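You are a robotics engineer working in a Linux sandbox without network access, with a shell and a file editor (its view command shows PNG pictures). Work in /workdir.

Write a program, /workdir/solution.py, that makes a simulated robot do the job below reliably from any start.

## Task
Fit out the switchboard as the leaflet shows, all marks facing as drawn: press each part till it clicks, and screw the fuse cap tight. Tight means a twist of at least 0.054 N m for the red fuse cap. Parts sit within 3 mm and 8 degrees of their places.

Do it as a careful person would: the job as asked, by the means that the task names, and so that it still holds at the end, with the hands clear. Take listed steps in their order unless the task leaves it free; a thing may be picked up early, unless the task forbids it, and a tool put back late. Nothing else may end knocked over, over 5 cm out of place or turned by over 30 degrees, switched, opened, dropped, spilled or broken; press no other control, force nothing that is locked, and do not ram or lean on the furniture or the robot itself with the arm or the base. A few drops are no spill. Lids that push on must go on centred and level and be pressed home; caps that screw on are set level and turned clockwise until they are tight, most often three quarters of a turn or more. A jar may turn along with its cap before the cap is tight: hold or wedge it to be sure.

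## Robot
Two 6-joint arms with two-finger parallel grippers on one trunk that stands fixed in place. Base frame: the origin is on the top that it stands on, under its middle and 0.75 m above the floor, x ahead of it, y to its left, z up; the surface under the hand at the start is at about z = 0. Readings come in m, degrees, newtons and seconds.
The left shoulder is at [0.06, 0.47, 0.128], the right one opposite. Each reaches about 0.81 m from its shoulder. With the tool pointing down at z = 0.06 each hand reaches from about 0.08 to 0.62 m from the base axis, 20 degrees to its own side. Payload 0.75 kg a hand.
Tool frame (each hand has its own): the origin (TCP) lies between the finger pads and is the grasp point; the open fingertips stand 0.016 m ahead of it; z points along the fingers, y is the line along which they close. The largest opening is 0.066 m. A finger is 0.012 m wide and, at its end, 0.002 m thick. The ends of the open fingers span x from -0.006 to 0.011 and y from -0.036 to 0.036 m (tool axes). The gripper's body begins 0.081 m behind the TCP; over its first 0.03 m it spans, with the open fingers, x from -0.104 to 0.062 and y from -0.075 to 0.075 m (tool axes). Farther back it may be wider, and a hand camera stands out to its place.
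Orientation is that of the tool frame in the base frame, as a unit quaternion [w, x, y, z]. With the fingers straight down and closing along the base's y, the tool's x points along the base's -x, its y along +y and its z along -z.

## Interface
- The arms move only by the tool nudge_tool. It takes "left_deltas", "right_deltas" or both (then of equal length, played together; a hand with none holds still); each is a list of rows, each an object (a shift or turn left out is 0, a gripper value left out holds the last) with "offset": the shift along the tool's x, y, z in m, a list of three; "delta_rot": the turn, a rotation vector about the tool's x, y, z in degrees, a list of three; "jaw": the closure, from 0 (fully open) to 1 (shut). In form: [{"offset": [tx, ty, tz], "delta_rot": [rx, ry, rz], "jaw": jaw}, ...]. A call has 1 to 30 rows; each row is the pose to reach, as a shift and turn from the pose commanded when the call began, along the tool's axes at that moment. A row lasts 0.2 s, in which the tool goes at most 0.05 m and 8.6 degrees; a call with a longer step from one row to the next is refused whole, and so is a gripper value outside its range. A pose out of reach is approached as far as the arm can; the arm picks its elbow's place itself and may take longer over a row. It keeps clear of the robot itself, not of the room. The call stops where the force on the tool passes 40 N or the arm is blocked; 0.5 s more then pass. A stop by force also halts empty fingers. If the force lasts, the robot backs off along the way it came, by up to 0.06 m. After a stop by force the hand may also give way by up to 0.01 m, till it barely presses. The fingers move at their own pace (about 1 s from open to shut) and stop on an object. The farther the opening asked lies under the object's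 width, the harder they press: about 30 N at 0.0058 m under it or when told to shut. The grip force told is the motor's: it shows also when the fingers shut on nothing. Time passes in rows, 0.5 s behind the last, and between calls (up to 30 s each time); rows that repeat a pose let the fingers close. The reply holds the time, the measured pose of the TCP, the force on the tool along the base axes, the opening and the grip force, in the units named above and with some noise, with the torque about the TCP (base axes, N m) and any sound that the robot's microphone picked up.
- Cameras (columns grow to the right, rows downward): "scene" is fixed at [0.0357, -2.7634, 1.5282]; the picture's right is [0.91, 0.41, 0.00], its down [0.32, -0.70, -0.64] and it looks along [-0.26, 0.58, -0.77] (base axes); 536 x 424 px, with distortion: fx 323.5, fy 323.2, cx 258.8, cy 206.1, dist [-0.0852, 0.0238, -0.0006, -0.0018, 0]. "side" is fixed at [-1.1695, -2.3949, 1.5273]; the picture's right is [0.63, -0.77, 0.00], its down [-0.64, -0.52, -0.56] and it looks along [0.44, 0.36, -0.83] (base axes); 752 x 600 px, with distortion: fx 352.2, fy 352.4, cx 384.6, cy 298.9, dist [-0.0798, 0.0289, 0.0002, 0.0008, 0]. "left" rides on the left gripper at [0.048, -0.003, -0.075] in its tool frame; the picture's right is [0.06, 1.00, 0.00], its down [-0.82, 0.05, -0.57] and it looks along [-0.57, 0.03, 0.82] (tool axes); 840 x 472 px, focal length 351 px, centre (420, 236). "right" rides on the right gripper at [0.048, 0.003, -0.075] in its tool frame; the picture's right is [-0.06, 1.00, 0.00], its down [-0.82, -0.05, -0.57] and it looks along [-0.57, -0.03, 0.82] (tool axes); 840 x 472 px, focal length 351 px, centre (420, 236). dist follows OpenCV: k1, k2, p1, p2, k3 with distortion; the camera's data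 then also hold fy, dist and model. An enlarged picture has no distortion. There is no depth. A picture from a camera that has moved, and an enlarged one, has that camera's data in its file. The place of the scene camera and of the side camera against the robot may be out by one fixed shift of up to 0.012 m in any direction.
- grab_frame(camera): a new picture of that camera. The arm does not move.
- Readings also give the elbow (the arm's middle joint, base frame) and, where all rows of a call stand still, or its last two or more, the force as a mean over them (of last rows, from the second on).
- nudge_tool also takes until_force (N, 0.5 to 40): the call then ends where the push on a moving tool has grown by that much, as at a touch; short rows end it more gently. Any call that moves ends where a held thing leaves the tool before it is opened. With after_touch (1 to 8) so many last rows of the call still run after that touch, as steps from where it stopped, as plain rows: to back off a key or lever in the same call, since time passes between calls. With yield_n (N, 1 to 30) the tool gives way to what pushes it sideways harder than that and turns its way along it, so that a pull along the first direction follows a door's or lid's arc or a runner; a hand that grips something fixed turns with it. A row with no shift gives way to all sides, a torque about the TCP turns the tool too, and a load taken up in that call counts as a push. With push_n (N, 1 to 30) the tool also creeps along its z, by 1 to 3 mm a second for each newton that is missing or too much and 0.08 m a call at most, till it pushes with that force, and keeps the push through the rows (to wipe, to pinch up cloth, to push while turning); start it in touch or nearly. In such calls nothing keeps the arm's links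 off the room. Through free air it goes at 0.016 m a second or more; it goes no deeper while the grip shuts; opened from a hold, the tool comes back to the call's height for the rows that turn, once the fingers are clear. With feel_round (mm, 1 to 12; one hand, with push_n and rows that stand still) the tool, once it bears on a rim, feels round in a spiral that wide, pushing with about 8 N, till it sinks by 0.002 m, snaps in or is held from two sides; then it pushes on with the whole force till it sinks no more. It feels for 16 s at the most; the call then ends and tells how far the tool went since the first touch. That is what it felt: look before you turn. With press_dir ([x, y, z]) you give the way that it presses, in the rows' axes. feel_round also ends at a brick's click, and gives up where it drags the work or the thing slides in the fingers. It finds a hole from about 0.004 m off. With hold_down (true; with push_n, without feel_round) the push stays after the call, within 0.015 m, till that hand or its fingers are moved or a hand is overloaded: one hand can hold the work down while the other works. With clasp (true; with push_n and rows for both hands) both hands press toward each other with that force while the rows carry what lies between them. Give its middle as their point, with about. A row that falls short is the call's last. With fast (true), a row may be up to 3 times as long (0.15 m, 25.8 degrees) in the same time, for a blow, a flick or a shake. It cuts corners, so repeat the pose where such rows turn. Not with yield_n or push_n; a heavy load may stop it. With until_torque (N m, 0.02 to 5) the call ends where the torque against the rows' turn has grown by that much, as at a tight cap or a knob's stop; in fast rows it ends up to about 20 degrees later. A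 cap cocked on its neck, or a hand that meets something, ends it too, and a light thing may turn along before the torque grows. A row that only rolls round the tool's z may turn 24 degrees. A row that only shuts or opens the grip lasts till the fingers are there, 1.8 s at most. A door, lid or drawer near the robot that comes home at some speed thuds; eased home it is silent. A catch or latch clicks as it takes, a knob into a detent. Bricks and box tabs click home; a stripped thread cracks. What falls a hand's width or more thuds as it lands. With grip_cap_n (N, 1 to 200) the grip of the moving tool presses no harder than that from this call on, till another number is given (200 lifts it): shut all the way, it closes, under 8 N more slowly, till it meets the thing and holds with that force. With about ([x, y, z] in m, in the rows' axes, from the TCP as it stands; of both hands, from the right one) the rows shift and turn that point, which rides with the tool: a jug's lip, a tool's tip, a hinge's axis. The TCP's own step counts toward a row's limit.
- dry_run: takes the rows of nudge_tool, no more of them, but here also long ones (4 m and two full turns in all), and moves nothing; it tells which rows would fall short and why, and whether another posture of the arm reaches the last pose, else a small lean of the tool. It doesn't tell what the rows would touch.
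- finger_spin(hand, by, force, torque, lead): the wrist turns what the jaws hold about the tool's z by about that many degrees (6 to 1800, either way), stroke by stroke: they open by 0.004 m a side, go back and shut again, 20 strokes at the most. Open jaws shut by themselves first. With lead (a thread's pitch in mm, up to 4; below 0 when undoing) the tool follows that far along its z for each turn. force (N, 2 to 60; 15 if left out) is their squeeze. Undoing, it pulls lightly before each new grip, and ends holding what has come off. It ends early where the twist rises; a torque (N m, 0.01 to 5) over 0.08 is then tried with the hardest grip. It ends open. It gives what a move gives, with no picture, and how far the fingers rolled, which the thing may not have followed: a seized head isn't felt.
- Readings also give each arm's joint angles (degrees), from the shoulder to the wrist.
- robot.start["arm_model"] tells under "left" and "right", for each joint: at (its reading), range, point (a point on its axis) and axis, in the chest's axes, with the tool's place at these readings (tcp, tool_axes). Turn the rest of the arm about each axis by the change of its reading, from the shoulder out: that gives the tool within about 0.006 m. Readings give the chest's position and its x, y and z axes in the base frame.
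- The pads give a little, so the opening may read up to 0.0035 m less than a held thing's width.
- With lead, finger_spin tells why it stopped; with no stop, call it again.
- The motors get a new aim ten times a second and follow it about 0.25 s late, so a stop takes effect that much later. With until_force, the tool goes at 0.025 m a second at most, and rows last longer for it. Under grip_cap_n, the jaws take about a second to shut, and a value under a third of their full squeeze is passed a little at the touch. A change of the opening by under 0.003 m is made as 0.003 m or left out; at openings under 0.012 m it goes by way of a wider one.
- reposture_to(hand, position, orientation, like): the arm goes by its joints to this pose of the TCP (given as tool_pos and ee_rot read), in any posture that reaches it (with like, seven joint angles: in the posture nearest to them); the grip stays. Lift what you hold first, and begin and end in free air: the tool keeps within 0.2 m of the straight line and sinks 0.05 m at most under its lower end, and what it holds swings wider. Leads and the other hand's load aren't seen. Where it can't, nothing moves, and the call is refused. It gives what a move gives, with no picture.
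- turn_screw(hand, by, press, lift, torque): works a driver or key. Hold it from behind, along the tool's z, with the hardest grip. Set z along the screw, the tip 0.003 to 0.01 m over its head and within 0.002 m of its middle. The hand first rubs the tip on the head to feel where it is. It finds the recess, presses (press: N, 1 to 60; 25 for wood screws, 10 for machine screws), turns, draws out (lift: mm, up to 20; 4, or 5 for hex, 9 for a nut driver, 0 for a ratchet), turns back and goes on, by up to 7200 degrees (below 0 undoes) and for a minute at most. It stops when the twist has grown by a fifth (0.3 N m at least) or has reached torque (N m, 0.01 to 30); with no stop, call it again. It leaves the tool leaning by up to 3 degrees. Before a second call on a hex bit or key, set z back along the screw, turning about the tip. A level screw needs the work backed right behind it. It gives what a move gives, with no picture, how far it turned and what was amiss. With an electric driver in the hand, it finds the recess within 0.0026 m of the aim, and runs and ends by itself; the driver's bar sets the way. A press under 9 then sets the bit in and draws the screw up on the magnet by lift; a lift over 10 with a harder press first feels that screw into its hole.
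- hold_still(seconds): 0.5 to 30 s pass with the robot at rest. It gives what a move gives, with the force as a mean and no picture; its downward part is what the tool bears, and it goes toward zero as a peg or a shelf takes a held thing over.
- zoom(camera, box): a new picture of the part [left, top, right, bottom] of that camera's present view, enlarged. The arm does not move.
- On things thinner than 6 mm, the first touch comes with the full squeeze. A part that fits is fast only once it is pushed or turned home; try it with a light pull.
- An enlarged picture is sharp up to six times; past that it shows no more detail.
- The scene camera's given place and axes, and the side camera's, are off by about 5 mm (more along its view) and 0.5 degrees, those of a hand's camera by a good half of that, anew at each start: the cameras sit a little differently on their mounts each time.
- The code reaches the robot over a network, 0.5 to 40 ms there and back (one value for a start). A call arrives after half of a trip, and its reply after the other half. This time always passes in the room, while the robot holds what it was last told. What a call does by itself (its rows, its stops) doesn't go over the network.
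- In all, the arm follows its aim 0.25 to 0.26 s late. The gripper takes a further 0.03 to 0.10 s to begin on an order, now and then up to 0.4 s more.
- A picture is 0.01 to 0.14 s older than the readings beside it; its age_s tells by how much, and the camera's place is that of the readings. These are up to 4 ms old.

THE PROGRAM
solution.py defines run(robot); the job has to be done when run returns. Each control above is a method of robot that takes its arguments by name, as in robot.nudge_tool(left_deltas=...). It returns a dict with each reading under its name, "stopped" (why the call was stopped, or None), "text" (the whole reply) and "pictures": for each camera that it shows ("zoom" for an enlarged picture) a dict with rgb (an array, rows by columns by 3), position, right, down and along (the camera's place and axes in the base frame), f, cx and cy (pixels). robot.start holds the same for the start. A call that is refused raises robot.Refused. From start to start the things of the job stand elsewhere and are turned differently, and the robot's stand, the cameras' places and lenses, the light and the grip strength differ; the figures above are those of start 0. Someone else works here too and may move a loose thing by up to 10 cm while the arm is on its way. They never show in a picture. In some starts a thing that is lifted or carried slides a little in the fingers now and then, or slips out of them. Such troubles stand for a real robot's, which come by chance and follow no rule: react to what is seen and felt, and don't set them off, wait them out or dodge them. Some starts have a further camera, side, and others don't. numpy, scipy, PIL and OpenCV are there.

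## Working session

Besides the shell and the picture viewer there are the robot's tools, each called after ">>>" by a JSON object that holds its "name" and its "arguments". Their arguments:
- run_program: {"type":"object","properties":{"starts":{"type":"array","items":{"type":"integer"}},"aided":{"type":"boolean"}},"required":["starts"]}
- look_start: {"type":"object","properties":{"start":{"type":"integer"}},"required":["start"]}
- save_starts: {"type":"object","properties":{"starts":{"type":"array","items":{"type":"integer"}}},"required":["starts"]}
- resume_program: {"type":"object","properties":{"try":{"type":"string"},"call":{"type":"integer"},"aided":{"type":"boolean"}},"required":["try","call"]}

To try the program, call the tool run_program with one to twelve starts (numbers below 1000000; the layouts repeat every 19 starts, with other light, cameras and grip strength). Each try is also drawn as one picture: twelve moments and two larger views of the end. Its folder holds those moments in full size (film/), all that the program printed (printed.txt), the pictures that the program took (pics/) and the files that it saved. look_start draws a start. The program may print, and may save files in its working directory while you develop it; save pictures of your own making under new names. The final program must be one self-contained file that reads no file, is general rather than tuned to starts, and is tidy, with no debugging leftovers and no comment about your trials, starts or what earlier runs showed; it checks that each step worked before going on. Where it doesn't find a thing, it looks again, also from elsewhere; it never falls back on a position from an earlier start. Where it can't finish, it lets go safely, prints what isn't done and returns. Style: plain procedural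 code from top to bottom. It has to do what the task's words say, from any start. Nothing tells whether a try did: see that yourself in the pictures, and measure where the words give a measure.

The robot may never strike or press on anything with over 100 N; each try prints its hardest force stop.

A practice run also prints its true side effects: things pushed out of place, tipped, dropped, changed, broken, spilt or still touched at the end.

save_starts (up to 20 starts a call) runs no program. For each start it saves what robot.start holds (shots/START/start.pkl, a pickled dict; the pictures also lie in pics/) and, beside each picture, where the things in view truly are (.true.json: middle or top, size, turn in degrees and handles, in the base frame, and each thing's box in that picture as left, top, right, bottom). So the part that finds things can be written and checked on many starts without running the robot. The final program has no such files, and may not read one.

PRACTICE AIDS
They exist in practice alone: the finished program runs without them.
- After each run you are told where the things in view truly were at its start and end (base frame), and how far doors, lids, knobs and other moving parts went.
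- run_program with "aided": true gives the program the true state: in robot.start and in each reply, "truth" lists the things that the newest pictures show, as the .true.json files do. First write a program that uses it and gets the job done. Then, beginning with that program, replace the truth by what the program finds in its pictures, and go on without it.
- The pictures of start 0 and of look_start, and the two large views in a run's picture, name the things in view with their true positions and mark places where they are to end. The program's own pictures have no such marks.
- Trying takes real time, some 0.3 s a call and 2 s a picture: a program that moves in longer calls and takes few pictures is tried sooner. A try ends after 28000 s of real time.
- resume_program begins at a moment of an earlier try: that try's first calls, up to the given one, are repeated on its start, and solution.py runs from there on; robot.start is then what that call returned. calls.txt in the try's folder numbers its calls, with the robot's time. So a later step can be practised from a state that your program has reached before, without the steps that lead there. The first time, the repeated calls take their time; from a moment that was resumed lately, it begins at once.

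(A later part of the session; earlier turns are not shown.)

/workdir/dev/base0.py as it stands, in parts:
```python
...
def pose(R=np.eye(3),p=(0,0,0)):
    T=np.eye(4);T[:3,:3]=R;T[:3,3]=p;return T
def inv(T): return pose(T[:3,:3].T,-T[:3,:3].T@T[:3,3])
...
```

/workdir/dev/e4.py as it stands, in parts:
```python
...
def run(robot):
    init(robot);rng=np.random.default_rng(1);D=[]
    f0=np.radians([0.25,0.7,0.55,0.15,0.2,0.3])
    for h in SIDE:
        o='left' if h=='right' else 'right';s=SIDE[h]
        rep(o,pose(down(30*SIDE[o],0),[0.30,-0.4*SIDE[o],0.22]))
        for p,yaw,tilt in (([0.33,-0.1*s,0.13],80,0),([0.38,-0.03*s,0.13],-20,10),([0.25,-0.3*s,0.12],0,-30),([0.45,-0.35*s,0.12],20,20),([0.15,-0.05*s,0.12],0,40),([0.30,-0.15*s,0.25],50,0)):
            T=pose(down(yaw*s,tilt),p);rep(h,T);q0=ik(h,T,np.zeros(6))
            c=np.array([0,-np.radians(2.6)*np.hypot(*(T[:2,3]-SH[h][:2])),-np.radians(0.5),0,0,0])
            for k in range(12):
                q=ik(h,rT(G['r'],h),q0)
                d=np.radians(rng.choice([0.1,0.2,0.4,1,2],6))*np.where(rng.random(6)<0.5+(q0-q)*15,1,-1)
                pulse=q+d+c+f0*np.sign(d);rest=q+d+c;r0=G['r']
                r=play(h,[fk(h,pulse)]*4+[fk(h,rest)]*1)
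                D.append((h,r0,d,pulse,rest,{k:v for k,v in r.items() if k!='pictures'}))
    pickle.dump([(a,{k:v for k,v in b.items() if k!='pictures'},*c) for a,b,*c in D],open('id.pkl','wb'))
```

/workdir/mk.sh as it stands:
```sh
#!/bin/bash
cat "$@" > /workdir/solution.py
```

View /workdir/runs/009_start0/film.png

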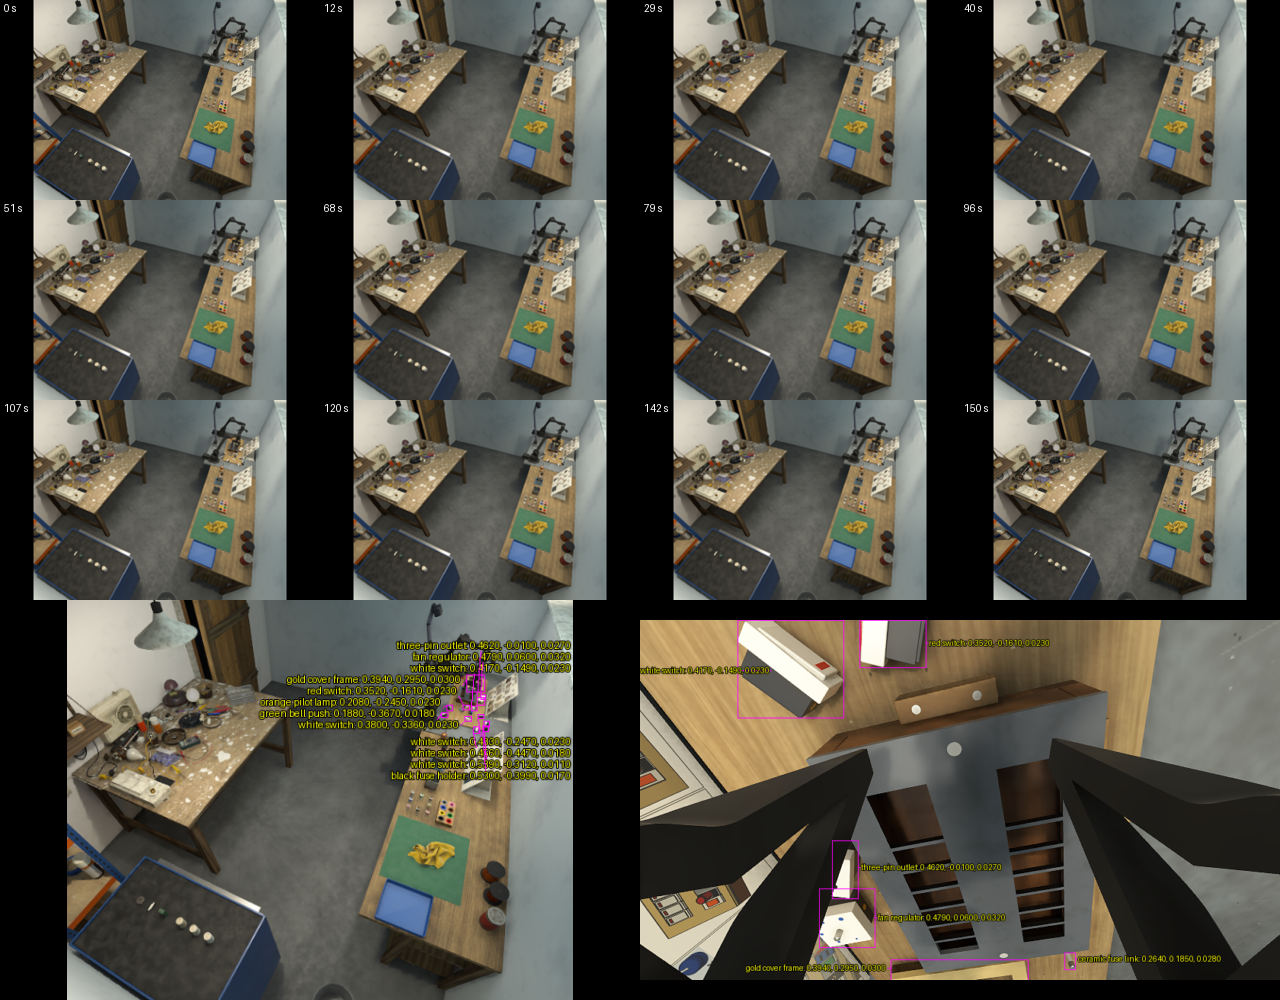

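```bash
cd /workdir; cat > src/1_geometry.py <<'E'
"""Fits out the switchboard: modules, cover, fuse link, fuse cap and knob.

Lengths are in mm and angles in degrees. Poses are 4 x 4 matrices in the job frame: its origin
is on the table under the middle of the case, x points away from the robot, y to its left, z up.
Each arm is calibrated against the case, and every part is measured in the hand cameras.
"""
from types import SimpleNamespace as Record

import cv2
import numpy as np
from scipy.optimize import least_squares
from scipy.spatial.transform import Rotation

X, Y, Z = 0, 1, 2
UP = np.array([0.0, 0.0, 1.0])
job = Record()


# ---------------------------------------------------------------- geometry

def rot(axis, angle):
    """Turn about a coordinate axis; angle may be an array."""
    a = np.radians(angle)
    i, j = (axis + 1) % 3, (axis + 2) % 3
    T = np.tile(np.eye(4), np.shape(a) + (1, 1))
    T[..., i, i] = T[..., j, j] = np.cos(a)
    T[..., j, i] = np.sin(a)
    T[..., i, j] = -np.sin(a)
    return T


def shift(x=0.0, y=0.0, z=0.0):
    p = np.stack(np.broadcast_arrays(x, y, z), -1)
    T = np.tile(np.eye(4), p.shape[:-1] + (1, 1))
    T[..., :3, 3] = p
    return T


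def inverse(T):
    return np.linalg.inv(T)


def apply(T, points):
    return points @ np.swapaxes(T[..., :3, :3], -1, -2) + T[..., None, :3, 3]


def unit(v):
    return v / (length(v)[..., None] + 1e-12)


def length(v):
    return np.linalg.norm(v, axis=-1)


def angle_between(a, b):
    return np.degrees(np.arccos(np.clip((unit(a) * unit(b)).sum(-1), -1, 1)))


def moved(T, step):
    """T shifted by step[:3] and turned about its own origin by the rotation vector step[3:]."""
    T = T.copy()
    T[:3, :3] = Rotation.from_rotvec(np.radians(step[3:])).as_matrix() @ T[:3, :3]
    T[:3, 3] += step[:3]
    return T


def difference(A, B):
    """The step that leads from B to A."""
    turn = Rotation.from_matrix(A[..., :3, :3] @ np.swapaxes(B[..., :3, :3], -1, -2))
    return np.concatenate([A[..., :3, 3] - B[..., :3, 3], np.degrees(turn.as_rotvec())], -1)


def grid(*ranges):
    return [g.ravel() for g in np.meshgrid(*ranges, indexing="ij")]


E
cat > src/2_shapes.py <<'E'
# ---------------------------------------------------------------- shapes of the things

def prism(outline, z0, z1, paint, pose=np.eye(4), fillet=0.0, smooth=False):
    return Record(outline=np.array(outline, float), z0=z0, z1=z1, paint=paint, pose=pose,
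                  fillet=fillet, smooth=smooth)


def block(sx, sy, z0, z1, paint, at=(0, 0), **options):
    corners = np.array([[-1, -1], [1, -1], [1, 1], [-1, 1]])
    return prism(corners * [sx / 2, sy / 2] + at, z0, z1, paint, **options)


def disc(diameter, z0, z1, paint, at=(0, 0), **options):
    a = np.arange(20) * np.pi / 10
    return prism(np.c_[np.cos(a), np.sin(a)] * diameter / 2 + at, z0, z1, paint, smooth=True, **options)


def make_shape(solids, spacing=1.5):
    """Bounding planes of convex solids, and points along their edges with the normals on both sides."""
    rows, hulls, corners = [], [], []
    for s in solids:
        V = np.c_[s.outline, np.zeros(len(s.outline))]
        N = unit(np.cross(np.roll(V, -1, 0) - V, UP))
        R, low, high = s.pose[:3, :3], s.z0 * UP, s.z1 * UP
        normals = np.vstack([N, UP, -UP]) @ R.T
        hulls.append(np.c_[normals, np.r_[(N * V).sum(1), s.z1, -s.z0] + normals @ s.pose[:3, 3]])
        corners.append(apply(s.pose, np.vstack([V + low, V + high])))
        for i, (a, b) in enumerate(zip(V, np.roll(V, -1, 0))):
            edges = [(a + high, b + high, N[i], UP, False)]
            if s.z1 - s.z0 > 0.6:
                edges += [(a + low, b + low, N[i], -UP, False), (a + low, a + high, N[i - 1], N[i], s.smooth)]
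            for p, q, n1, n2, smooth in edges:
                count = max(1, round(length(q - p) / spacing))
                for point in apply(s.pose, p + np.outer(np.arange(count) + 0.5, q - p) / count):
                    rows.append(np.r_[point, R @ unit(q - p), R @ n1, R @ n2, smooth, 0 if smooth else s.fillet])
    rows, corners = np.array(rows), np.vstack(corners)
    return Record(points=rows[:, :3], along=rows[:, 3:6], normal1=rows[:, 6:9], normal2=rows[:, 9:12],
                  smooth=rows[:, 12] > 0, fillet=rows[:, 13], hulls=hulls, corners=corners,
                  paints=[s.paint for s in solids])


CASE_TOP, BOARD_TOP = 56.0, 12.0
CASE = shift(z=CASE_TOP)
SLOT_Y = [79.1 - 22.6 * i for i in range(6)] + [-67.8]
ROW_X = 39.0
CASE_SHAPE = make_shape(
    [block(160, 236, -0.5, 0, "grey")]
    + [block(36.6, 19.6 if y > -60 else 42.2, 0, 0.1, "dark", (x, y)) for x in (-ROW_X, ROW_X) for y in SLOT_Y]
    + [disc(8, 0, 0.3, "white", (0, y)) for y in (-106, 106)], spacing=5)


E
cat > src/3_arms.py <<'E'
# ---------------------------------------------------------------- arms

UPPER_ARM, FOREARM, HAND, ELBOW_BEND = 305.94, 300.0, 199.6, 11.31
JOINT_LOW = np.array([-150, -80, 16, -160, 14, -168])
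JOINT_HIGH = np.array([150, 66, 165, 160, 116, 168])
FRICTION = np.array([0.2, 0.55, 0.45, 0.1, 0.15, 0.2])
OPEN = 66.0
GRIP_POINT = shift(3, 0, 12)
DOWN = rot(Y, 180)


def make_arm(name, side):
    picture = job.robot.start["pictures"][name]
    camera = np.eye(4)
    camera[:3] = np.c_[picture["right"], picture["down"], picture["along"], np.multiply(picture["position"], 1000)]
    arm = Record(name=name, side=side, shoulder=np.array([60, 470 * side, 128.0]), sights=[], held=None,
                 focal=picture["f"], centre=np.array([picture["cx"], picture["cy"]]) - 0.5,
                 size=np.array(picture["rgb"].shape[1::-1]), command=None)
    read_arm(arm, job.robot.start)
    arm.nominal_mount = inverse(arm.reading) @ camera
    set_calibration(arm, np.zeros(17))
    return arm


def set_calibration(arm, p):
    """Joint offsets, the place of the robot's base in the job frame, and the camera's seat."""
    arm.calibration, arm.offset = p, p[:6]
    arm.base = moved(shift(-334, -35), np.r_[p[6:11], 0])
    arm.mount = moved(arm.nominal_mount, p[11:])


def links(arm, q):
    """Frames of upper arm, forearm, wrist and tool in the robot's base frame."""
    q = np.moveaxis(q, -1, 0)
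    upper = shift(*arm.shoulder) @ rot(Z, q[0]) @ rot(Y, q[1] + ELBOW_BEND)
    fore = upper @ shift(z=UPPER_ARM) @ rot(Y, q[2] - ELBOW_BEND)
    wrist = fore @ shift(z=FOREARM) @ rot(Z, q[3]) @ rot(Y, q[4])
    return upper, fore, wrist, wrist @ rot(Z, q[5]) @ shift(z=HAND)


def solve_links(arm, T):
    """Joint angles, elbow up, for a tool pose in the robot's base frame; NaN where out of reach."""
    w = T[..., :3, 3] - HAND * T[..., :3, 2] - arm.shoulder
    d = length(w)
    slope = np.degrees(np.arctan2(length(w[..., :2]), w[..., 2]))
    with np.errstate(invalid="ignore"):
        upper = slope - np.degrees(np.arccos((UPPER_ARM ** 2 + d * d - FOREARM ** 2) / (2 * UPPER_ARM * d)))
        fore = slope + np.degrees(np.arccos((FOREARM ** 2 + d * d - UPPER_ARM ** 2) / (2 * FOREARM * d)))
    heading = np.degrees(np.arctan2(w[..., 1], w[..., 0]))
    M = rot(Y, -fore) @ rot(Z, -heading) @ T
    wrist = np.degrees([np.arctan2(M[..., 1, 2], M[..., 0, 2]), np.arccos(np.clip(M[..., 2, 2], -1, 1)),
                        np.arctan2(M[..., 2, 1], -M[..., 2, 0])])
    return np.stack([heading, upper - ELBOW_BEND, fore - upper + ELBOW_BEND, *wrist], -1)


def tool_pose(arm, q=None):
    return arm.base @ links(arm, (arm.q if q is None else q) + arm.offset)[3]


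def joints_for(arm, T):
    return solve_links(arm, inverse(arm.base) @ T) - arm.offset


def in_range(q):
    return ((q > JOINT_LOW) & (q < JOINT_HIGH)).all(-1)


def sag(arm, q):
    """How far the soft joints give way under the arm's own weight."""
    upper, fore, wrist, tool = links(arm, q + arm.offset)
    hand = apply(tool, np.array([[-10.0, 0, -125]]))[..., 0, :]

    def lever(frame, axis, point):
        return np.cross(point - frame[..., :3, 3], -UP * 0.00981 * 0.75).__mul__(axis).sum(-1)

    elbow, centre = fore[..., :3, 3], wrist[..., :3, 3]
    across = upper[..., :3, 1]
    torque = [0 * q[..., 0],
              lever(upper, across, hand) + lever(upper, across, 0.4 * elbow + 0.6 * centre)
              + 0.7 * lever(upper, across, elbow),
              lever(fore, across, hand) + 0.6 * lever(fore, across, centre),
              lever(wrist, fore[..., :3, 2], hand), lever(wrist, wrist[..., :3, 1], hand), 0 * q[..., 0]]
    return np.stack(torque, -1) * [0, 0.15, 0.15, 0.8, 0.45, 0]


def read_arm(arm, reply):
    w, x, y, z = reply[arm.name + "_ee_rot"]
    arm.reading = shift(*np.multiply(reply[arm.name + "_tool_pos"], 1000))
    arm.reading[:3, :3] = Rotation.from_quat([x, y, z, w]).as_matrix()
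    arm.q = solve_links(arm, arm.reading)
    arm.width = reply[arm.name + "_gripper_width"] * 1000


def act(control, **arguments):
    reply = getattr(job.robot, control)(**arguments)
    for arm in job.arms:
        read_arm(arm, reply)
    return reply


def row(step, width=None):
    """One row for nudge_tool from a step in the tool's axes."""
    d = difference(step, np.eye(4))
    jaw = {} if width is None else {"jaw": float(np.clip(1 - width / OPEN, 0, 1))}
    return {"offset": (d[:3] / 1000).tolist(), "delta_rot": d[3:].tolist(), **jaw}


def anchor(arm, q):
    """Commands an absolute pose, so that the relative rows start from a known one."""
    command = links(arm, q - sag(arm, q))[3]
    x, y, z, w = Rotation.from_matrix(command[:3, :3]).as_quat().tolist()
    act("reposture_to", hand=arm.name, position=(command[:3, 3] / 1000).tolist(), orientation=[w, x, y, z])
    arm.command = command


def send(arm, aims, width=None, **options):
    """Plays joint aims as rows. Tells whether all of them ran."""
    commands = links(arm, aims)[3]
    for i in range(0, len(commands), 30):
        chunk = commands[i:i + 30]
        rows = [row(step, width) for step in inverse(arm.command) @ chunk]
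        reply = act("nudge_tool", **{arm.name + "_deltas": rows}, **options)
        arm.command = chunk[-1]
        if reply["stopped"]:
            arm.command = None
            return False
    return True


def follow(arm, path, speed=200.0, width=None):
    """Runs along a dense path of joint angles, easing in and out, against sag and friction."""
    tools = links(arm, path)[3]
    steps = difference(tools[1:], tools[:-1])
    cost = np.maximum(length(steps[:, :3]) / (0.2 * speed), length(steps[:, 3:]) / 7.2)
    clock = np.r_[0, np.cumsum(np.maximum(cost, abs(np.diff(path, axis=0)).max(1) / 10) + 1e-9)]
    count = int(clock[-1]) + 3
    pace = np.minimum(1, np.minimum(np.arange(count) + 1, np.arange(count, 0, -1) - 0.4) / 2)
    ticks = np.r_[0, np.cumsum(pace)] / pace.sum() * clock[-1]
    q = np.column_stack([np.interp(ticks, clock, joint) for joint in path.T])
    drag = FRICTION * np.tanh(np.diff(q, axis=0) / 0.03)
    aims = q[1:] - sag(arm, q[1:])
    return send(arm, np.vstack([aims + drag, aims[-1] + drag[-1], aims[-1]]), width)


E
cat > src/4_vision.py <<'E'
# ---------------------------------------------------------------- pictures

FINGER = np.array([  # height along the tool, span in x, inner and outer face
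    [16.5, -2, 8.3, 0, 1.5], [0, -10, 11.5, 1.5, 8], [-16, -17, 14.5, 2.7, 17], [-34, -24.5, 18, 4, 25.5],
    [-47, -33, 27, 4.5, 29], [-58, -33, 27, 4.5, 30]])


def project(view, points):
    """Pixels of points given in the camera's frame."""
    return points[..., :2] / np.maximum(points[..., 2:], 1.0) * view.focal + view.centre


def pixels_of(view, points):
    return project(view, apply(inverse(view.pose), points))


def sample(image, uv):
    flat = uv.astype(np.float32).reshape(len(uv), -1, 2)
    values = cv2.remap(image, flat, None, cv2.INTER_LINEAR, borderMode=cv2.BORDER_REPLICATE)
    return values.reshape(uv.shape[:-1] + image.shape[2:])


def is_free(view, uv):
    """Which pixels lie in the picture and are not covered by a finger."""
    inside = ((uv > 3) & (uv < np.array(view.free.shape[::-1]) - 4)).all(-1)
    u, v = np.moveaxis(np.where(inside[..., None], uv, 0).astype(int), -1, 0)
    return inside & (view.free[v, u] > 0)


def make_view(arm, picture):
    view = Record(image=cv2.GaussianBlur(picture["rgb"].astype(np.float32), (0, 0), 0.7), focal=picture["f"],
                  centre=np.array([picture["cx"], picture["cy"]]) - 0.5, pose=tool_pose(arm) @ arm.mount,
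                  free=np.ones(picture["rgb"].shape[:2], np.uint8))
    for side in (-1, 1):
        corners = [[x, side * (arm.width / 2 + y), z + 1] for z, x0, x1, y0, y1 in FINGER
                   for x in (x0 - 1, x1 + 1) for y in (y0 - 1.5, y1 + 2.5)]
        outline = project(view, apply(inverse(arm.mount), np.array(corners)))
        cv2.fillConvexPoly(view.free, cv2.convexHull(outline.astype(np.int32)), 0)
    return view


def photograph(arm, point=None, span=None):
    """A picture of the hand camera: all of it, or an enlargement that spans so many mm round a point."""
    if point is None:
        return make_view(arm, job.robot.grab_frame(camera=arm.name)["pictures"][arm.name])
    seen = apply(inverse(tool_pose(arm) @ arm.mount), point[None])[0]
    half = arm.size / 2 * np.clip(span * arm.focal / seen[2] / arm.size[1], 1 / 6, 0.95)
    middle = np.clip(project(arm, seen), half, arm.size - half)
    box = np.r_[middle - half, middle + half].astype(int).tolist()
    return make_view(arm, job.robot.zoom(camera=arm.name, box=box)["pictures"]["zoom"])


# ---------------------------------------------------------------- fitting shapes to edges

def ray_spans(hull, start, ray, shrink=0.0):
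    """Where rays enter and leave a convex solid, in ray lengths."""
    height = start @ hull[:, :3].T - hull[:, 3] + shrink
    rate = ray @ hull[:, :3].T + 1e-12
    t = -height / rate
    return np.where(rate < 0, t, -1e9).max(-1), np.where(rate > 0, t, 1e9).min(-1)


def visible_edges(shape, eye):
    """Edge points of a shape that an eye in the shape's frame sees, and their directions."""
    sight = unit(eye - shape.points)
    a, b = (sight * shape.normal1).sum(1), (sight * shape.normal2).sum(1)
    i = np.flatnonzero(np.where(shape.smooth, a * b < 0, np.maximum(a, b) > 0.02))
    for hull in shape.hulls:
        enter, leave = ray_spans(hull, shape.points[i], eye - shape.points[i], 0.2)
        i = i[np.maximum(enter, 0) >= np.minimum(leave, 1)]
    corner = shape.normal1[i] + shape.normal2[i]
    outward = unit(np.cross(shape.along[i], sight[i]))
    outward *= np.sign((outward * corner).sum(1))[:, None]
    rounded = np.where((a * b < 0)[i, None], outward, unit(corner)) - corner
    return shape.points[i] + shape.fillet[i, None] * rounded, shape.along[i]


def edge_pixels(view, shape, T):
    """Visible edge points with their pixels and the unit normals of the edges in the picture."""
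    C = inverse(view.pose) @ T
    points, along = visible_edges(shape, inverse(C)[:3, 3])
    uv = project(view, apply(C, points))
    tangent = unit(project(view, apply(C, points + 0.1 * along)) - uv)
    return points, uv, tangent[:, ::-1] * [-1, 1]


def find_edges(view, shape, T, reach):
    """The four strongest steps in the picture across each expected edge point."""
    points, uv, normal = edge_pixels(view, shape, T)
    keep = is_free(view, uv)
    if keep.sum() < 12:
        return None
    points, uv, normal = points[keep], uv[keep], normal[keep]
    across = np.arange(-int(reach) - 2, int(reach) + 3)
    line = uv[:, None] + across[:, None] * normal[:, None]
    profile = sum(sample(view.image, line + k * normal[:, None, ::-1] * [1, -1]) for k in (-1.5, 0, 1.5)) / 3
    slope = np.sqrt(((profile[:, 2:] - profile[:, :-2]) ** 2).mean(2))
    left, middle, right = slope[:, :-2], slope[:, 1:-1], slope[:, 2:]
    peak = np.where((middle >= left) & (middle > right), middle, 0)
    best = np.argsort(-peak, 1)[:, :4]
    place = across[2:-2] + 0.5 * (left - right) / np.minimum(left - 2 * middle + right, -1e-6)
    contrast = np.take_along_axis(peak / (profile[:, 2:-2].mean(2) + 25), best, 1)
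    return Record(points=points, uv=uv, normal=normal, place=np.take_along_axis(place, best, 1),
                  weight=contrast ** 2 / (contrast ** 2 + 0.06 ** 2))


def match_edges(view, edges, T, spread):
    """Distance of each edge point to its best step, its weight, and how it changes with the pose."""
    world = apply(T, edges.points)
    seen = apply(inverse(view.pose), world)
    miss = edges.place - ((project(view, seen) - edges.uv) * edges.normal).sum(1)[:, None]
    weight = edges.weight / (1 + (miss / spread) ** 2) ** 2
    best = np.arange(len(miss)), weight.argmax(1)
    slope = np.c_[edges.normal, -(edges.normal * seen[:, :2]).sum(1) / seen[:, 2]]
    slope = slope * view.focal / seen[:, 2:] @ view.pose[:3, :3].T
    return miss[best], weight[best], np.c_[slope, np.radians(np.cross(world - T[:3, 3], slope))]


def fit(views, shape, T, reaches=(8, 4, 2.5), doubt=(20, 20)):
    """Pulls a pose onto the edges of the pictures. Gives the pose, the share of edges found, and its certainty."""
    guess, prior = T, np.diag(np.repeat(1 / np.square(doubt), 3))
    for reach in reaches:
        found = [(view, find_edges(view, shape, T, 1.5 * reach)) for view in views]
        found = [(view, edges) for view, edges in found if edges]
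        if not found:
            return guess, 0.0, prior
        for spread in reach * np.array([1, 0.7, 0.5, 0.5]):
            miss, weight, slope = map(np.concatenate, zip(*[match_edges(v, e, T, spread) for v, e in found]))
            weighted = slope.T * weight / spread ** 2
            certainty = weighted @ slope + prior
            T = moved(T, np.linalg.solve(certainty, weighted @ miss - prior @ difference(T, guess)))
    return T, weight.mean(), certainty


def edge_maps(view, scale):
    """Edge strength of the reduced picture in twelve directions, less its mean over them."""
    image = cv2.resize(view.image, None, fx=scale, fy=scale, interpolation=cv2.INTER_AREA)
    free = cv2.resize(view.free, image.shape[1::-1], interpolation=cv2.INTER_NEAREST)
    level = np.log(cv2.GaussianBlur(image, (0, 0), 0.5) + 25)
    gx, gy = cv2.Sobel(level, cv2.CV_32F, 1, 0) / 4, cv2.Sobel(level, cv2.CV_32F, 0, 1) / 4
    xx, xy, yy = (gx * gx).mean(2), (gx * gy).mean(2), (gy * gy).mean(2)
    strength, twice = (xx + yy) / (xx + yy + 0.06 ** 2) * free, np.arctan2(2 * xy, xx - yy)
    maps = np.array([cv2.GaussianBlur(strength * np.maximum(np.cos(twice - k * np.pi / 6), 0) ** 3, (0, 0), 0.8)
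                     for k in range(12)])
    return (maps - maps.mean(0)) * free


def slide(view, shape, poses, reach, scale):
    """Slides the edges of each pose over the picture. Gives the poses at their best places, best first."""
    r = int(reach * scale)
    maps = np.pad(edge_maps(view, scale), ((0, 0), (2 * r, 2 * r), (2 * r, 2 * r)))
    windows = np.lib.stride_tricks.sliding_window_view(maps, (2 * r + 1, 2 * r + 1), (1, 2))
    results = []
    for T in poses:
        _, uv, normal = edge_pixels(view, shape, T)
        direction = np.round(np.arctan2(normal[:, 1], normal[:, 0]) * 12 / np.pi).astype(int) % 12
        at = np.round((uv + 0.5) * scale - 0.5).astype(int) + r
        ok = ((at >= 0) & (at < windows.shape[2:0:-1])).all(1)
        total = windows[direction[ok], at[ok, 1], at[ok, 0]].sum(0)
        dv, du = np.array(np.unravel_index(total.argmax(), total.shape)) - r
        seen = apply(inverse(view.pose), T[None, :3, 3])[0]
        step = view.pose[:3, :2] @ [du, dv] / scale / view.focal * seen[2]
        results.append((total.max(), shift(*step) @ T))
    return [T for _, T in sorted(results, key=lambda result: -result[0])]


E
sed -i 's/        return np.cross(point - frame\[..., :3, 3\], -UP \* 0.00981 \* 0.75).__mul__(axis).sum(-1)/        return (np.cross(point - frame[..., :3, 3], -UP * 0.00981 * 0.75) * axis).sum(-1)/' src/3_arms.py; grep -n "def lever" -A2 src/3_arms.py
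```

```text
73:    def lever(frame, axis, point):
74-        return (np.cross(point - frame[..., :3, 3], -UP * 0.00981 * 0.75) * axis).sum(-1)
75-
```

```bash
cd /workdir; cat > src/5_motion.py <<'E'
# ---------------------------------------------------------------- keeping clear

def box(x, y, z, pose=np.eye(4)):
    """An obstacle from its spans along the axes of a pose."""
    low, high = np.array([x, y, z], float).T
    T, half = pose @ shift(*(low + high) / 2), (high - low) / 2
    return Record(to_box=inverse(T), half=half, middle=T[:3, 3], extent=abs(T[:3, :3]) @ half)


TABLE = box((-900, 900), (-900, 900), (-100, 0))
BOARD = box((-130, 180), (-440, 440), (-20, BOARD_TOP))
CASE_BOX = box((-80, 80), (-118, 118), (0, CASE_TOP))
FIXTURES = [TABLE, BOARD, CASE_BOX,
            box((-96, 96), (-134, 134), (0, 33)),  # cleats
            box((0, 200), (-190, 240), (-5, 305), shift(x=192) @ rot(Y, 26))]  # leaflet


def hand_points(width):
    """Points on the hand in the tool's frame, each with the room it wants beyond itself."""
    points = []
    for z in (16.5, 12, 7, 1, -6, -14, -24, -35, -47, -60, -72):
        x0, x1, y0, y1 = (np.interp(-z, -FINGER[:, 0], column) for column in FINGER[:, 1:].T)
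        points += [[x, side * (width / 2 + y), z, max(0, (7 - z) * 0.07)]
                   for x in (x0, (x0 + x1) / 2, x1) for y in (y0, y1) for side in (-1, 1)]
    points += [[x, y, z, 8] for x in (-25, 18) for y in range(-75, 76, 15) for z in (-77, -98)]
    points += [[x, y, z, 9] for x, z in ((-38, -88), (44, -75), (59, -80), (-116, -120), (-106, -98), (-94, -96),
                                         (-75, -106), (-78, -138)) for y in (-18, 0, 18)]
    points += [[0, 0, z, 52] for z in (-140, -170, -200)]
    return np.array(points, float)


def distance_to(obstacles, points, room=0.0, far=40.0):
    """Least signed distance of each set of points to the obstacles, up to far."""
    flat = points.reshape(-1, 3)
    room = np.broadcast_to(room, points.shape[:-1]).ravel()
    least = np.full(len(flat), far)
    for b in obstacles:
        near = np.flatnonzero(flat[:, 2] - room < b.middle[2] + b.extent[2] + far)
        near = near[(abs(flat[near, :2] - b.middle[:2]) < b.extent[:2] + far + room[near, None]).all(1)]
        out = abs(apply(b.to_box, flat[near])) - b.half
        gap = length(np.maximum(out, 0)) + np.minimum(out.max(1), 0) - room[near]
        least[near] = np.minimum(least[near], gap)
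    return least.reshape(points.shape[:-1]).min(-1)


def obstacles(but=None):
    """Fixtures, the robot's own stands, and all parts that are not in a hand."""
    stands = [box((-80, 80), (-80, 80), (-10, 150), arm.base @ shift(*arm.shoulder[:2])) for arm in job.arms]
    held = [arm.held for arm in job.arms]
    parts = [b for part in job.parts if part is not but and not any(part is h for h in held) for b in boxes_of(part)]
    return FIXTURES + stands + parts


def clearance(arm, q, width, things, far=40.0):
    """Room round hand and forearm at each of the joint angles."""
    _, fore, _, tool = links(arm, q + arm.offset)
    hand = hand_points(width)
    forearm = apply(arm.base @ fore, np.outer([150, 200, 250], UP))
    return np.minimum(distance_to(things, apply(arm.base @ tool, hand[:, :3]), hand[:, 3], far),
                      distance_to(things, forearm, 45, far))


# ---------------------------------------------------------------- moving

def travel(arm, q, width=None):
    """Goes by the joints, in an arch that is high enough, after parking the other arm."""
    for other in job.arms:
        if other is not arm and arm.side * q[0] < -1 and abs(other.q - home(other)).max() > 10:
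            travel(other, home(other))
    if arm.command is None:
        anchor(arm, arm.q)
    things, s = obstacles(), np.linspace(0, 1, 31)[:, None]
    straight = arm.q + (q - arm.q) * s
    best = None
    for lift, fold in ((0, 0), (6, 0), (12, 6), (20, 5), (20, 20), (32, 15), (32, 35), (45, 45)):
        path = straight + np.sin(np.pi * s) ** 0.7 * [0, -lift, fold, 0, 0, 0] if lift else straight
        room = clearance(arm, path, max(arm.width, width or 0), things)
        if arm.held:
            load = apply(tool_pose(arm, path) @ arm.held.in_hand, arm.held.kind.shape.corners)
            room = np.minimum(room, distance_to(things, load))
        wanted = np.minimum(25, np.minimum(room[0] + 60 * s[:, 0], room[-1] + 60 * s[::-1, 0]) - 3)
        lack = (wanted - room).max() + 100 * (not in_range(path[1:-1]).all() and lift > 0)
        if best is None or lack < best[0]:
            best = lack, path
        if lack <= 0:
            break
    return follow(arm, best[1], width=width)


def home(arm):
    return np.array([0, -25, 95, 0, 95, 0.0])


def straight_path(arm, start, end, count=12):
    step = difference(end, start)
    return joints_for(arm, np.array([moved(start, step * s) for s in np.linspace(0, 1, count)]))


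def move_straight(arm, T, speed=80.0, width=None):
    path = straight_path(arm, tool_pose(arm), T)
    if np.isnan(path).any() or abs(np.diff(path, axis=0)).max() > 40:
        return False
    return follow(arm, path, speed, width)


def view_joints(arm, point, distance, tilts=(0, 15, 30), room=20):
    """Postures from which the camera sees a point between the fingers, and their lines of sight."""
    heading, tilt, spin = grid(np.arange(0, 360, 45), tilts, np.arange(0, 360, 30))
    line = rot(Y, -20)[:3, 2]
    T = shift(*point) @ rot(Z, heading) @ rot(Y, tilt) @ rot(Z, spin - heading) @ DOWN
    T = T @ shift(*-(arm.mount[:3, 3] + distance * line))
    q = joints_for(arm, T)
    ok = in_range(q) & (abs(q[:, 3]) < 100)
    ok[ok] = clearance(arm, q[ok], OPEN, obstacles()) > room
    return q[ok], T[ok, :3, :3] @ line


def effort(arm, q):
    """Roughly the seconds it takes to get to the joint angles."""
    turn = abs(q - arm.q)
    other = any(o is not arm and abs(o.q - home(o)).max() > 10 for o in job.arms)
    return np.maximum(turn.max(-1), turn[..., 3:].sum(-1) * 0.7) / 36 + 3 * other


# ---------------------------------------------------------------- calibration

CALIBRATION_DOUBT = np.array([4, 3, 3, 4, 4, 4, 40, 80, 8, 0.5, 0.5, 3, 3, 3, 0.3, 0.3, 0.3])


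def sight_case(arm, view, reach):
    """Looks for the case within reach pixels of where it should be, and refines the arm's calibration."""
    guesses = [CASE]
    if reach:
        turn, rise = grid([-12, -6, 0, 6, 12], [-20, 0, 20])
        best = slide(view, CASE_SHAPE, CASE @ rot(Z, turn) @ shift(z=rise), reach, 0.25)[:3]
        guesses = [T @ shift(y=y) for T in best for y in (0, -22.6, 22.6)]
    fits = [fit([view], CASE_SHAPE, T, (12, 8, 4, 2.5)) for T in guesses]
    T, score, certainty = max(fits, key=lambda f: f[1])
    if score < 0.55:
        return False
    spread = 4 * np.linalg.inv(certainty) + np.diag([0.2, 0.2, 0.2, 0.08, 0.08, 0.08]) ** 2
    arm.sights.append((arm.q, inverse(view.pose) @ T, np.linalg.cholesky(np.linalg.inv(spread)).T))
    q, seen, weights = map(np.array, zip(*arm.sights))

    def misfit(p):
        set_calibration(arm, p)
        miss = difference(tool_pose(arm, q) @ arm.mount @ seen, CASE)
        return np.r_[(weights @ miss[..., None]).ravel(), p / CALIBRATION_DOUBT]

    p = least_squares(misfit, arm.calibration, x_scale=CALIBRATION_DOUBT, loss="soft_l1", f_scale=2).x
    worst = abs(misfit(p)[:-17]).reshape(-1, 6).max(1)
    if len(worst) > 3 and worst.max() > 8:
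        del arm.sights[worst.argmax()]
    return True


def calibrate(arm):
    """Pictures of the case from well spread postures give the arm's errors and its place."""
    visited = []
    for attempt in range(20):
        known = len(arm.sights)
        if known >= 9:
            return True
        point = CASE[:3, 3] + [0, 30 * arm.side + (not known) * 50 * (0, 1, -1)[attempt % 3], 0]
        q, line = view_joints(arm, point, 270 if known < 2 else 210, (0, 20, 40), 38 if known < 3 else 25)
        slant = angle_between(line, -UP)
        if known:
            novelty = np.min([length((q - v) * [2, 2, 2, 1.5, 1.5, 0.6]) for v in visited], 0)
            cost = 12 * effort(arm, q) - np.minimum(novelty, 25 + 25 * known) + 1000 * (slant > 40)
        else:
            cost = slant + 0.2 * abs(q[:, 5]) + 0.2 * abs(q[:, 3])
        visited.append(q[cost.argmin()])
        travel(arm, visited[-1], OPEN)
        sight_case(arm, photograph(arm), 200 if not known else 60)
    return False


E
cat > dev/log.py <<'E'
import pickle, time
np.set_printoptions(precision=2, suppress=True, linewidth=200)
LOG = []
_act, _make_view, _follow = act, make_view, follow
def snap(arm): return dict(name=arm.name, q=arm.q.copy(), width=arm.width, cal=arm.calibration.copy(), nominal=arm.nominal_mount)
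def act(control, **kw):
    r = _act(control, **kw); job.time = r['time_s']; job.last = r
    LOG.append(('act', control, kw, {k: v for k, v in r.items() if k != 'pictures'}))
    if r['stopped']: print('   STOP', r['time_s'], r['stopped'])
    return r
def make_view(arm, picture):
    v = _make_view(arm, picture); v.index = len(LOG)
    LOG.append(('view', snap(arm), {k: (cv2.imencode('.jpg', x[:, :, ::-1], [1, 97])[1] if k == 'rgb' else x) for k, x in picture.items()}, getattr(job, 'tag', None), getattr(job, 'time', 0)))
    return v
def follow(arm, path, *a, **k):
    r = _follow(arm, path, *a, **k)
    LOG.append(('follow', snap(arm), path[[0, -3, -1]], r))
    return r
def save_log(): pickle.dump(LOG, open('log.pkl', 'wb'))
E
cat > dev/x1.py <<'E'
def boxes_of(part): return part.boxes
def run(robot):
    job.robot, job.parts = robot, [Record(boxes=[box((-30, 150), (160, 410), (0, 36))])]
    job.arms = [make_arm('left', 1), make_arm('right', -1)]
    try:
        for arm in job.arms:
            t = time.process_time()
            ok = calibrate(arm)
            q, seen, w = map(np.array, zip(*arm.sights))
            print(arm.name, ok, job.time, round(time.process_time() - t, 1), arm.calibration, difference(tool_pose(arm, q) @ arm.mount @ seen, CASE).std(0))
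    finally:
        save_log()
E
./mk.sh src/[1-5]*.py dev/log.py dev/x1.py; python3 -c "
import solution as s"
```

```text
(no output)
```

>>> {"name": "run_program", "arguments": {"starts": [0,2,17,8]}}

```text
start 0: the program ran to its end; ended at 72 s after 42 calls; force stops 0; side effects: none; picture: runs/010_start0/film.png
truly, at the start (base frame, m): ceramic fuse link middle [0.264, 0.185, 0.028], turned -90.0 degrees; white switch middle [0.483, -0.247, 0.023], turned -61.0 degrees; white switch middle [0.38, -0.336, 0.023], turned 68.0 degrees; white switch middle [0.456, -0.447, 0.018], turned -107.0 degrees; white switch middle [0.292, -0.426, 0.023], turned -15.0 degrees; white switch middle [0.417, -0.149, 0.023], turned 34.0 degrees; white switch middle [0.539, -0.312, 0.011], turned 2.0 degrees; fan regulator middle [0.479, 0.06, 0.032], turned -88.0 degrees; orange pilot lamp middle [0.208, -0.245, 0.023], turned -143.0 degrees; black fuse holder middle [0.53, -0.399, 0.017], turned 0.0 degrees; grey blank middle [0.316, -0.227, 0.023], turned 36.0 degrees; green bell push middle [0.188, -0.367, 0.018], turned -165.0 degrees; blue charging port middle [0.394, -0.231, 0.023], turned -176.0 degrees; red switch middle [0.352, -0.161, 0.023], turned 154.0 degrees; three-pin outlet middle [0.462, -0.01, 0.027], turned 155.0 degrees; gold cover frame middle [0.394, 0.295, 0.03], turned -90.0 degrees
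truly, at the end (base frame, m): white switch middle [0.483, -0.247, 0.023], turned -61.0 degrees; white switch middle [0.38, -0.336, 0.023], turned 68.0 degrees; white switch middle [0.456, -0.447, 0.018], turned -107.0 degrees; white switch middle [0.292, -0.426, 0.023], turned -15.0 degrees; white switch middle [0.417, -0.149, 0.023], turned 34.0 degrees; white switch middle [0.539, -0.312, 0.011], turned 2.0 degrees; fan regulator middle [0.479, 0.06, 0.032], turned -88.0 degrees; orange pilot lamp middle [0.208, -0.245, 0.023], turned -143.0 degrees; black fuse holder middle [0.53, -0.399, 0.017], turned 0.0 degrees; grey blank middle [0.316, -0.227, 0.023], turned 36.0 degrees; green bell push middle [0.188, -0.367, 0.018], turned -165.0 degrees; blue charging port middle [0.394, -0.231, 0.023], turned -176.0 degrees; red switch middle [0.352, -0.161, 0.023], turned 154.0 degrees; three-pin outlet middle [0.462, -0.01, 0.027], turned 155.0 degrees; gold cover frame middle [0.394, 0.295, 0.03], turned -90.0 degrees; teak switchboard case middle [0.334, 0.01, 0.034], turned -90.0 degrees
left True 33.2 3.1 [ 2.41  0.24 -0.56 -7.05 -1.42 -1.41 -7.52 29.54  4.27 -0.33  0.1   0.07  2.73  3.4  -0.05 -0.03 -0.03] [0.37 0.38 0.28 0.09 0.09 0.14]
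right True 71.5 3.3 [ 0.09 -0.01 -0.17  0.03  1.95 -2.91  5.74 24.19  0.36  0.03  0.16 -1.07 -0.22  2.24 -0.09  0.12 -0.01] [0.18 0.15 0.13 0.05 0.05 0.06]

start 2: the program ran to its end; ended at 96 s after 47 calls; force stops 0; side effects: none; picture: runs/010_start2/film.png
truly, at the start (base frame, m): ceramic fuse link middle [0.264, 0.285, 0.028], turned -90.0 degrees; white switch middle [0.365, -0.233, 0.023], turned 22.0 degrees; white switch middle [0.19, -0.308, 0.018], turned 180.0 degrees; white switch middle [0.277, -0.326, 0.023], turned 73.0 degrees; white switch middle [0.219, -0.048, 0.023], turned 81.0 degrees; white switch middle [0.482, -0.063, 0.023], turned 173.0 degrees; white switch middle [0.333, -0.315, 0.023], turned -25.0 degrees; fan regulator middle [0.472, 0.214, 0.032], turned 14.0 degrees; orange pilot lamp middle [0.48, -0.325, 0.023], turned 62.0 degrees; black fuse holder middle [0.217, -0.106, 0.023], turned -127.0 degrees; grey blank middle [0.413, -0.321, 0.023], turned 34.0 degrees; green bell push middle [0.523, -0.205, 0.02], turned -11.0 degrees; blue charging port middle [0.279, -0.13, 0.023], turned -88.0 degrees; red switch middle [0.359, -0.08, 0.029], turned 89.0 degrees; three-pin outlet middle [0.471, 0.014, 0.027], turned -169.0 degrees; gold cover frame middle [0.394, 0.395, 0.03], turned -90.0 degrees
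truly, at the end (base frame, m): ceramic fuse link middle [0.264, 0.285, 0.028], turned -90.0 degrees; white switch middle [0.365, -0.233, 0.023], turned 22.0 degrees; white switch middle [0.19, -0.308, 0.018], turned 180.0 degrees; white switch middle [0.277, -0.326, 0.023], turned 73.0 degrees; white switch middle [0.219, -0.048, 0.023], turned 81.0 degrees; white switch middle [0.482, -0.063, 0.023], turned 173.0 degrees; white switch middle [0.333, -0.315, 0.023], turned -25.0 degrees; fan regulator middle [0.472, 0.214, 0.032], turned 14.0 degrees; orange pilot lamp middle [0.48, -0.325, 0.023], turned 62.0 degrees; black fuse holder middle [0.217, -0.106, 0.023], turned -127.0 degrees; grey blank middle [0.413, -0.321, 0.023], turned 34.0 degrees; green bell push middle [0.523, -0.205, 0.02], turned -11.0 degrees; blue charging port middle [0.279, -0.13, 0.023], turned -88.0 degrees; red switch middle [0.359, -0.08, 0.029], turned 89.0 degrees; three-pin outlet middle [0.471, 0.014, 0.027], turned -169.0 degrees; gold cover frame middle [0.394, 0.395, 0.03], turned -90.0 degrees
left True 39.8 2.9 [  0.22   0.41   0.03  -0.48   2.4    1.03   8.86 -74.49  -0.7    0.13  -0.37   3.22  -0.52  -6.36   0.01  -0.2    0.01] [0.1  0.09 0.12 0.04 0.04 0.05]
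right True 95.9 3.8 [  0.33  -0.39  -0.31  -1.35   1.6    0.89   1.28 -74.49   0.18  -0.07   0.66   1.89  -0.75  -1.44   0.1   -0.04   0.01] [0.12 0.2  0.13 0.05 0.06 0.06]

start 17: the program ran to its end; ended at 81 s after 46 calls; force stops 0; side effects: none; picture: runs/010_start17/film.png
truly, at the start (base frame, m): white switch middle [0.206, -0.353, 0.023], turned -31.0 degrees; white switch middle [0.431, -0.395, 0.023], turned 37.0 degrees; white switch middle [0.187, -0.126, 0.018], turned -163.0 degrees; white switch middle [0.339, -0.41, 0.023], turned -173.0 degrees; white switch middle [0.484, -0.195, 0.023], turned 82.0 degrees; white switch middle [0.306, -0.469, 0.023], turned 177.0 degrees; fan regulator middle [0.465, 0.058, 0.032], turned 47.0 degrees; orange pilot lamp middle [0.174, -0.042, 0.015], turned 156.0 degrees; black fuse holder middle [0.418, -0.492, 0.019], turned -90.0 degrees; green bell push middle [0.286, -0.34, 0.023], turned -108.0 degrees; blue charging port middle [0.191, -0.258, 0.018], turned -168.0 degrees; red switch middle [0.381, -0.266, 0.023], turned -144.0 degrees; three-pin outlet middle [0.47, -0.019, 0.027], turned 176.0 degrees; gold cover frame middle [0.394, 0.245, 0.03], turned -90.0 degrees; blue regulator knob middle [0.185, 0.043, 0.014], turned 93.0 degrees; teak switchboard case middle [0.334, -0.04, 0.034], turned -90.0 degrees
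truly, at the end (base frame, m): ceramic fuse link middle [0.264, 0.135, 0.028], turned -90.0 degrees; white switch middle [0.206, -0.353, 0.023], turned -31.0 degrees; white switch middle [0.431, -0.395, 0.023], turned 37.0 degrees; white switch middle [0.187, -0.126, 0.018], turned -163.0 degrees; white switch middle [0.339, -0.41, 0.023], turned -173.0 degrees; white switch middle [0.484, -0.195, 0.023], turned 82.0 degrees; white switch middle [0.306, -0.469, 0.023], turned 177.0 degrees; fan regulator middle [0.465, 0.058, 0.032], turned 47.0 degrees; orange pilot lamp middle [0.174, -0.042, 0.015], turned 156.0 degrees; black fuse holder middle [0.418, -0.492, 0.019], turned -90.0 degrees; grey blank middle [0.296, -0.239, 0.023], turned 7.0 degrees; green bell push middle [0.286, -0.34, 0.023], turned -108.0 degrees; blue charging port middle [0.191, -0.258, 0.018], turned -168.0 degrees; red switch middle [0.381, -0.266, 0.023], turned -144.0 degrees; three-pin outlet middle [0.47, -0.019, 0.027], turned 176.0 degrees; gold cover frame middle [0.394, 0.245, 0.03], turned -90.0 degrees
left True 43.4 3.9 [ 0.13  0.25 -0.3  -0.75  0.86  2.21  2.75 76.1   0.19 -0.06 -0.12  0.42  0.49  0.25 -0.33  0.11  0.01] [0.09 0.18 0.1  0.1  0.06 0.04]
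right True 80.6 3.8 [-0.17  0.12 -0.29  0.47 -1.19  3.35 -5.92 74.79  1.37  0.14  0.06 -0.17 -3.27 -0.53  0.04  0.24  0.04] [0.1  0.11 0.08 0.06 0.06 0.03]

start 8: the program ran to its end; ended at 70 s after 40 calls; force stops 0; side effects: none; picture: runs/010_start8/film.png
truly, at the start (base frame, m): ceramic fuse link middle [0.264, 0.235, 0.028], turned -90.0 degrees; white switch middle [0.24, -0.399, 0.016], turned -68.0 degrees; white switch middle [0.17, -0.238, 0.015], turned 169.0 degrees; white switch middle [0.503, -0.292, 0.023], turned 120.0 degrees; white switch middle [0.421, -0.281, 0.023], turned 112.0 degrees; white switch middle [0.454, -0.076, 0.023], turned -28.0 degrees; white switch middle [0.332, -0.231, 0.023], turned 108.0 degrees; fan regulator middle [0.462, 0.156, 0.032], turned -59.0 degrees; orange pilot lamp middle [0.332, -0.318, 0.023], turned 38.0 degrees; black fuse holder middle [0.526, -0.349, 0.015], turned 0.0 degrees; grey blank middle [0.408, -0.185, 0.023], turned 97.0 degrees; green bell push middle [0.218, -0.319, 0.023], turned -120.0 degrees; blue charging port middle [0.479, -0.207, 0.023], turned -68.0 degrees; red switch middle [0.354, -0.095, 0.023], turned 77.0 degrees; three-pin outlet middle [0.479, 0.01, 0.027], turned -3.0 degrees; gold cover frame middle [0.394, 0.345, 0.03], turned -90.0 degrees
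truly, at the end (base frame, m): ceramic fuse link middle [0.264, 0.235, 0.028], turned -90.0 degrees; white switch middle [0.24, -0.399, 0.016], turned -68.0 degrees; white switch middle [0.17, -0.238, 0.015], turned 169.0 degrees; white switch middle [0.503, -0.292, 0.023], turned 120.0 degrees; white switch middle [0.421, -0.281, 0.023], turned 112.0 degrees; white switch middle [0.454, -0.076, 0.023], turned -28.0 degrees; white switch middle [0.332, -0.231, 0.023], turned 108.0 degrees; fan regulator middle [0.462, 0.156, 0.032], turned -59.0 degrees; orange pilot lamp middle [0.332, -0.318, 0.023], turned 38.0 degrees; black fuse holder middle [0.526, -0.349, 0.015], turned 0.0 degrees; grey blank middle [0.408, -0.185, 0.023], turned 97.0 degrees; green bell push middle [0.218, -0.319, 0.023], turned -120.0 degrees; blue charging port middle [0.479, -0.207, 0.023], turned -68.0 degrees; red switch middle [0.354, -0.095, 0.023], turned 77.0 degrees; three-pin outlet middle [0.479, 0.01, 0.027], turned -3.0 degrees; gold cover frame middle [0.394, 0.345, 0.03], turned -90.0 degrees
left True 36.1 3.1 [ -0.19  -0.36  -0.25   0.2    4.08   2.4   12.68 -24.47  -1.     0.08   0.63   0.36   1.04  -3.59  -0.22  -0.02   0.  ] [0.34 0.35 0.24 0.07 0.14 0.09]
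right True 69.5 2.8 [  0.46  -0.07  -0.04  -1.01  -0.99   0.68  -3.04 -25.14   0.78   0.06   0.18   1.68   0.9   -0.97   0.07   0.15  -0.  ] [0.25 0.21 0.13 0.05 0.08 0.05]
```

```bash
cd /workdir; cat > dev/x2.py <<'E'
def boxes_of(part): return part.boxes
TRUTH = {}
def note(r):
    t = r.get('truth') or []
    for x in (t['things'] if isinstance(t, dict) else t):
        TRUTH[(x['name'], tuple(x.get('centre', x.get('top', []))))] = x
class Tap:
    def __init__(s, r): s.r = r; s.start = r.start; s.Refused = r.Refused
    def __getattr__(s, n):
        def f(**kw):
            r = getattr(s.r, n)(**kw); note(r); return r
        return f
def best_view(point, distance, sight=-UP, arms=None, spin=0.0):
    opts = []
    for arm in arms or job.arms:
        q, line = view_joints(arm, point, distance, (0, 15, 30, 45))
        if len(q):
            cost = effort(arm, q) + 0.15 * angle_between(line, sight) + spin * abs(tool_pose(arm, q)[:, 0, 1]) + 3 * (arm.side * (point[1] - arm.base[1, 3]) < -60)
            opts.append((cost.min(), arm, q[cost.argmin()]))
    return min(opts, key=lambda o: o[0])[1:] if opts else (None, None)
def run(robot):
    job.robot, job.parts = Tap(robot), [Record(boxes=[box((-30, 150), (160, 410), (0, 36))]), Record(boxes=[box((-220, 230), (-600, 400), (0, 25))])]
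    job.arms = [make_arm('left', 1), make_arm('right', -1)]
    rng = np.random.default_rng(int(robot.start['left_tool_pos'][0] * 1e4))
    try:
        job.tag = 'cal'
        for arm in job.arms: print(calibrate(arm), end=' ')
        job.tag = 'survey'
        for k, y in enumerate((-480, -240, 0, 240)):
            for x in (-150, -30, 90, 200)[::(-1) ** k]:
                arm, q = best_view(np.array([x, y, 20.0]), 260, spin=6)
                if arm: travel(arm, q, OPEN); photograph(arm)
        job.tag = 'stand'
        arm, q = best_view(np.array([-270, -job.arms[0].base[1, 3] * -1, 0.0]), 300); travel(arm, q, OPEN); photograph(arm)
        case = [np.array(x['centre']) * 1000 for x in TRUTH.values() if 'case' in x['name']] or [np.array(x['centre']) * 1000 - [60, 285, 0] for x in TRUTH.values() if 'cover' in x['name']]
        things = [(x['name'], np.array(x['centre']) * 1000 - case[0] * [1, 1, 0], x['yaw'], x['tilt']) for x in TRUTH.values() if max(x['size']) < 0.05 or 'cover' in x['name']]
        LOG.append(('truth', things, list(TRUTH.values())))
        print(len(things))
        for t in sorted(things, key=lambda t: -t[1][1]):
            job.tag = ('close', t); d = 230 if 'cover' in t[0] else 160
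            p = t[1] + rng.normal(0, 3, 3)
            arm, q = best_view(p, d)
            if not arm: print('no view', t); continue
            travel(arm, q, OPEN); photograph(arm); photograph(arm, p, 90)
            job.tag = ('slant', t)
            arm, q = best_view(p, d, (rot(Z, rng.uniform(0, 360)) @ rot(Y, 135))[:3, 2], [arm])
            travel(arm, q, OPEN); photograph(arm, p, 90)
    finally:
        save_log()
E
./mk.sh src/[1-5]*.py dev/log.py dev/x2.py
```

```text
(no output)
```

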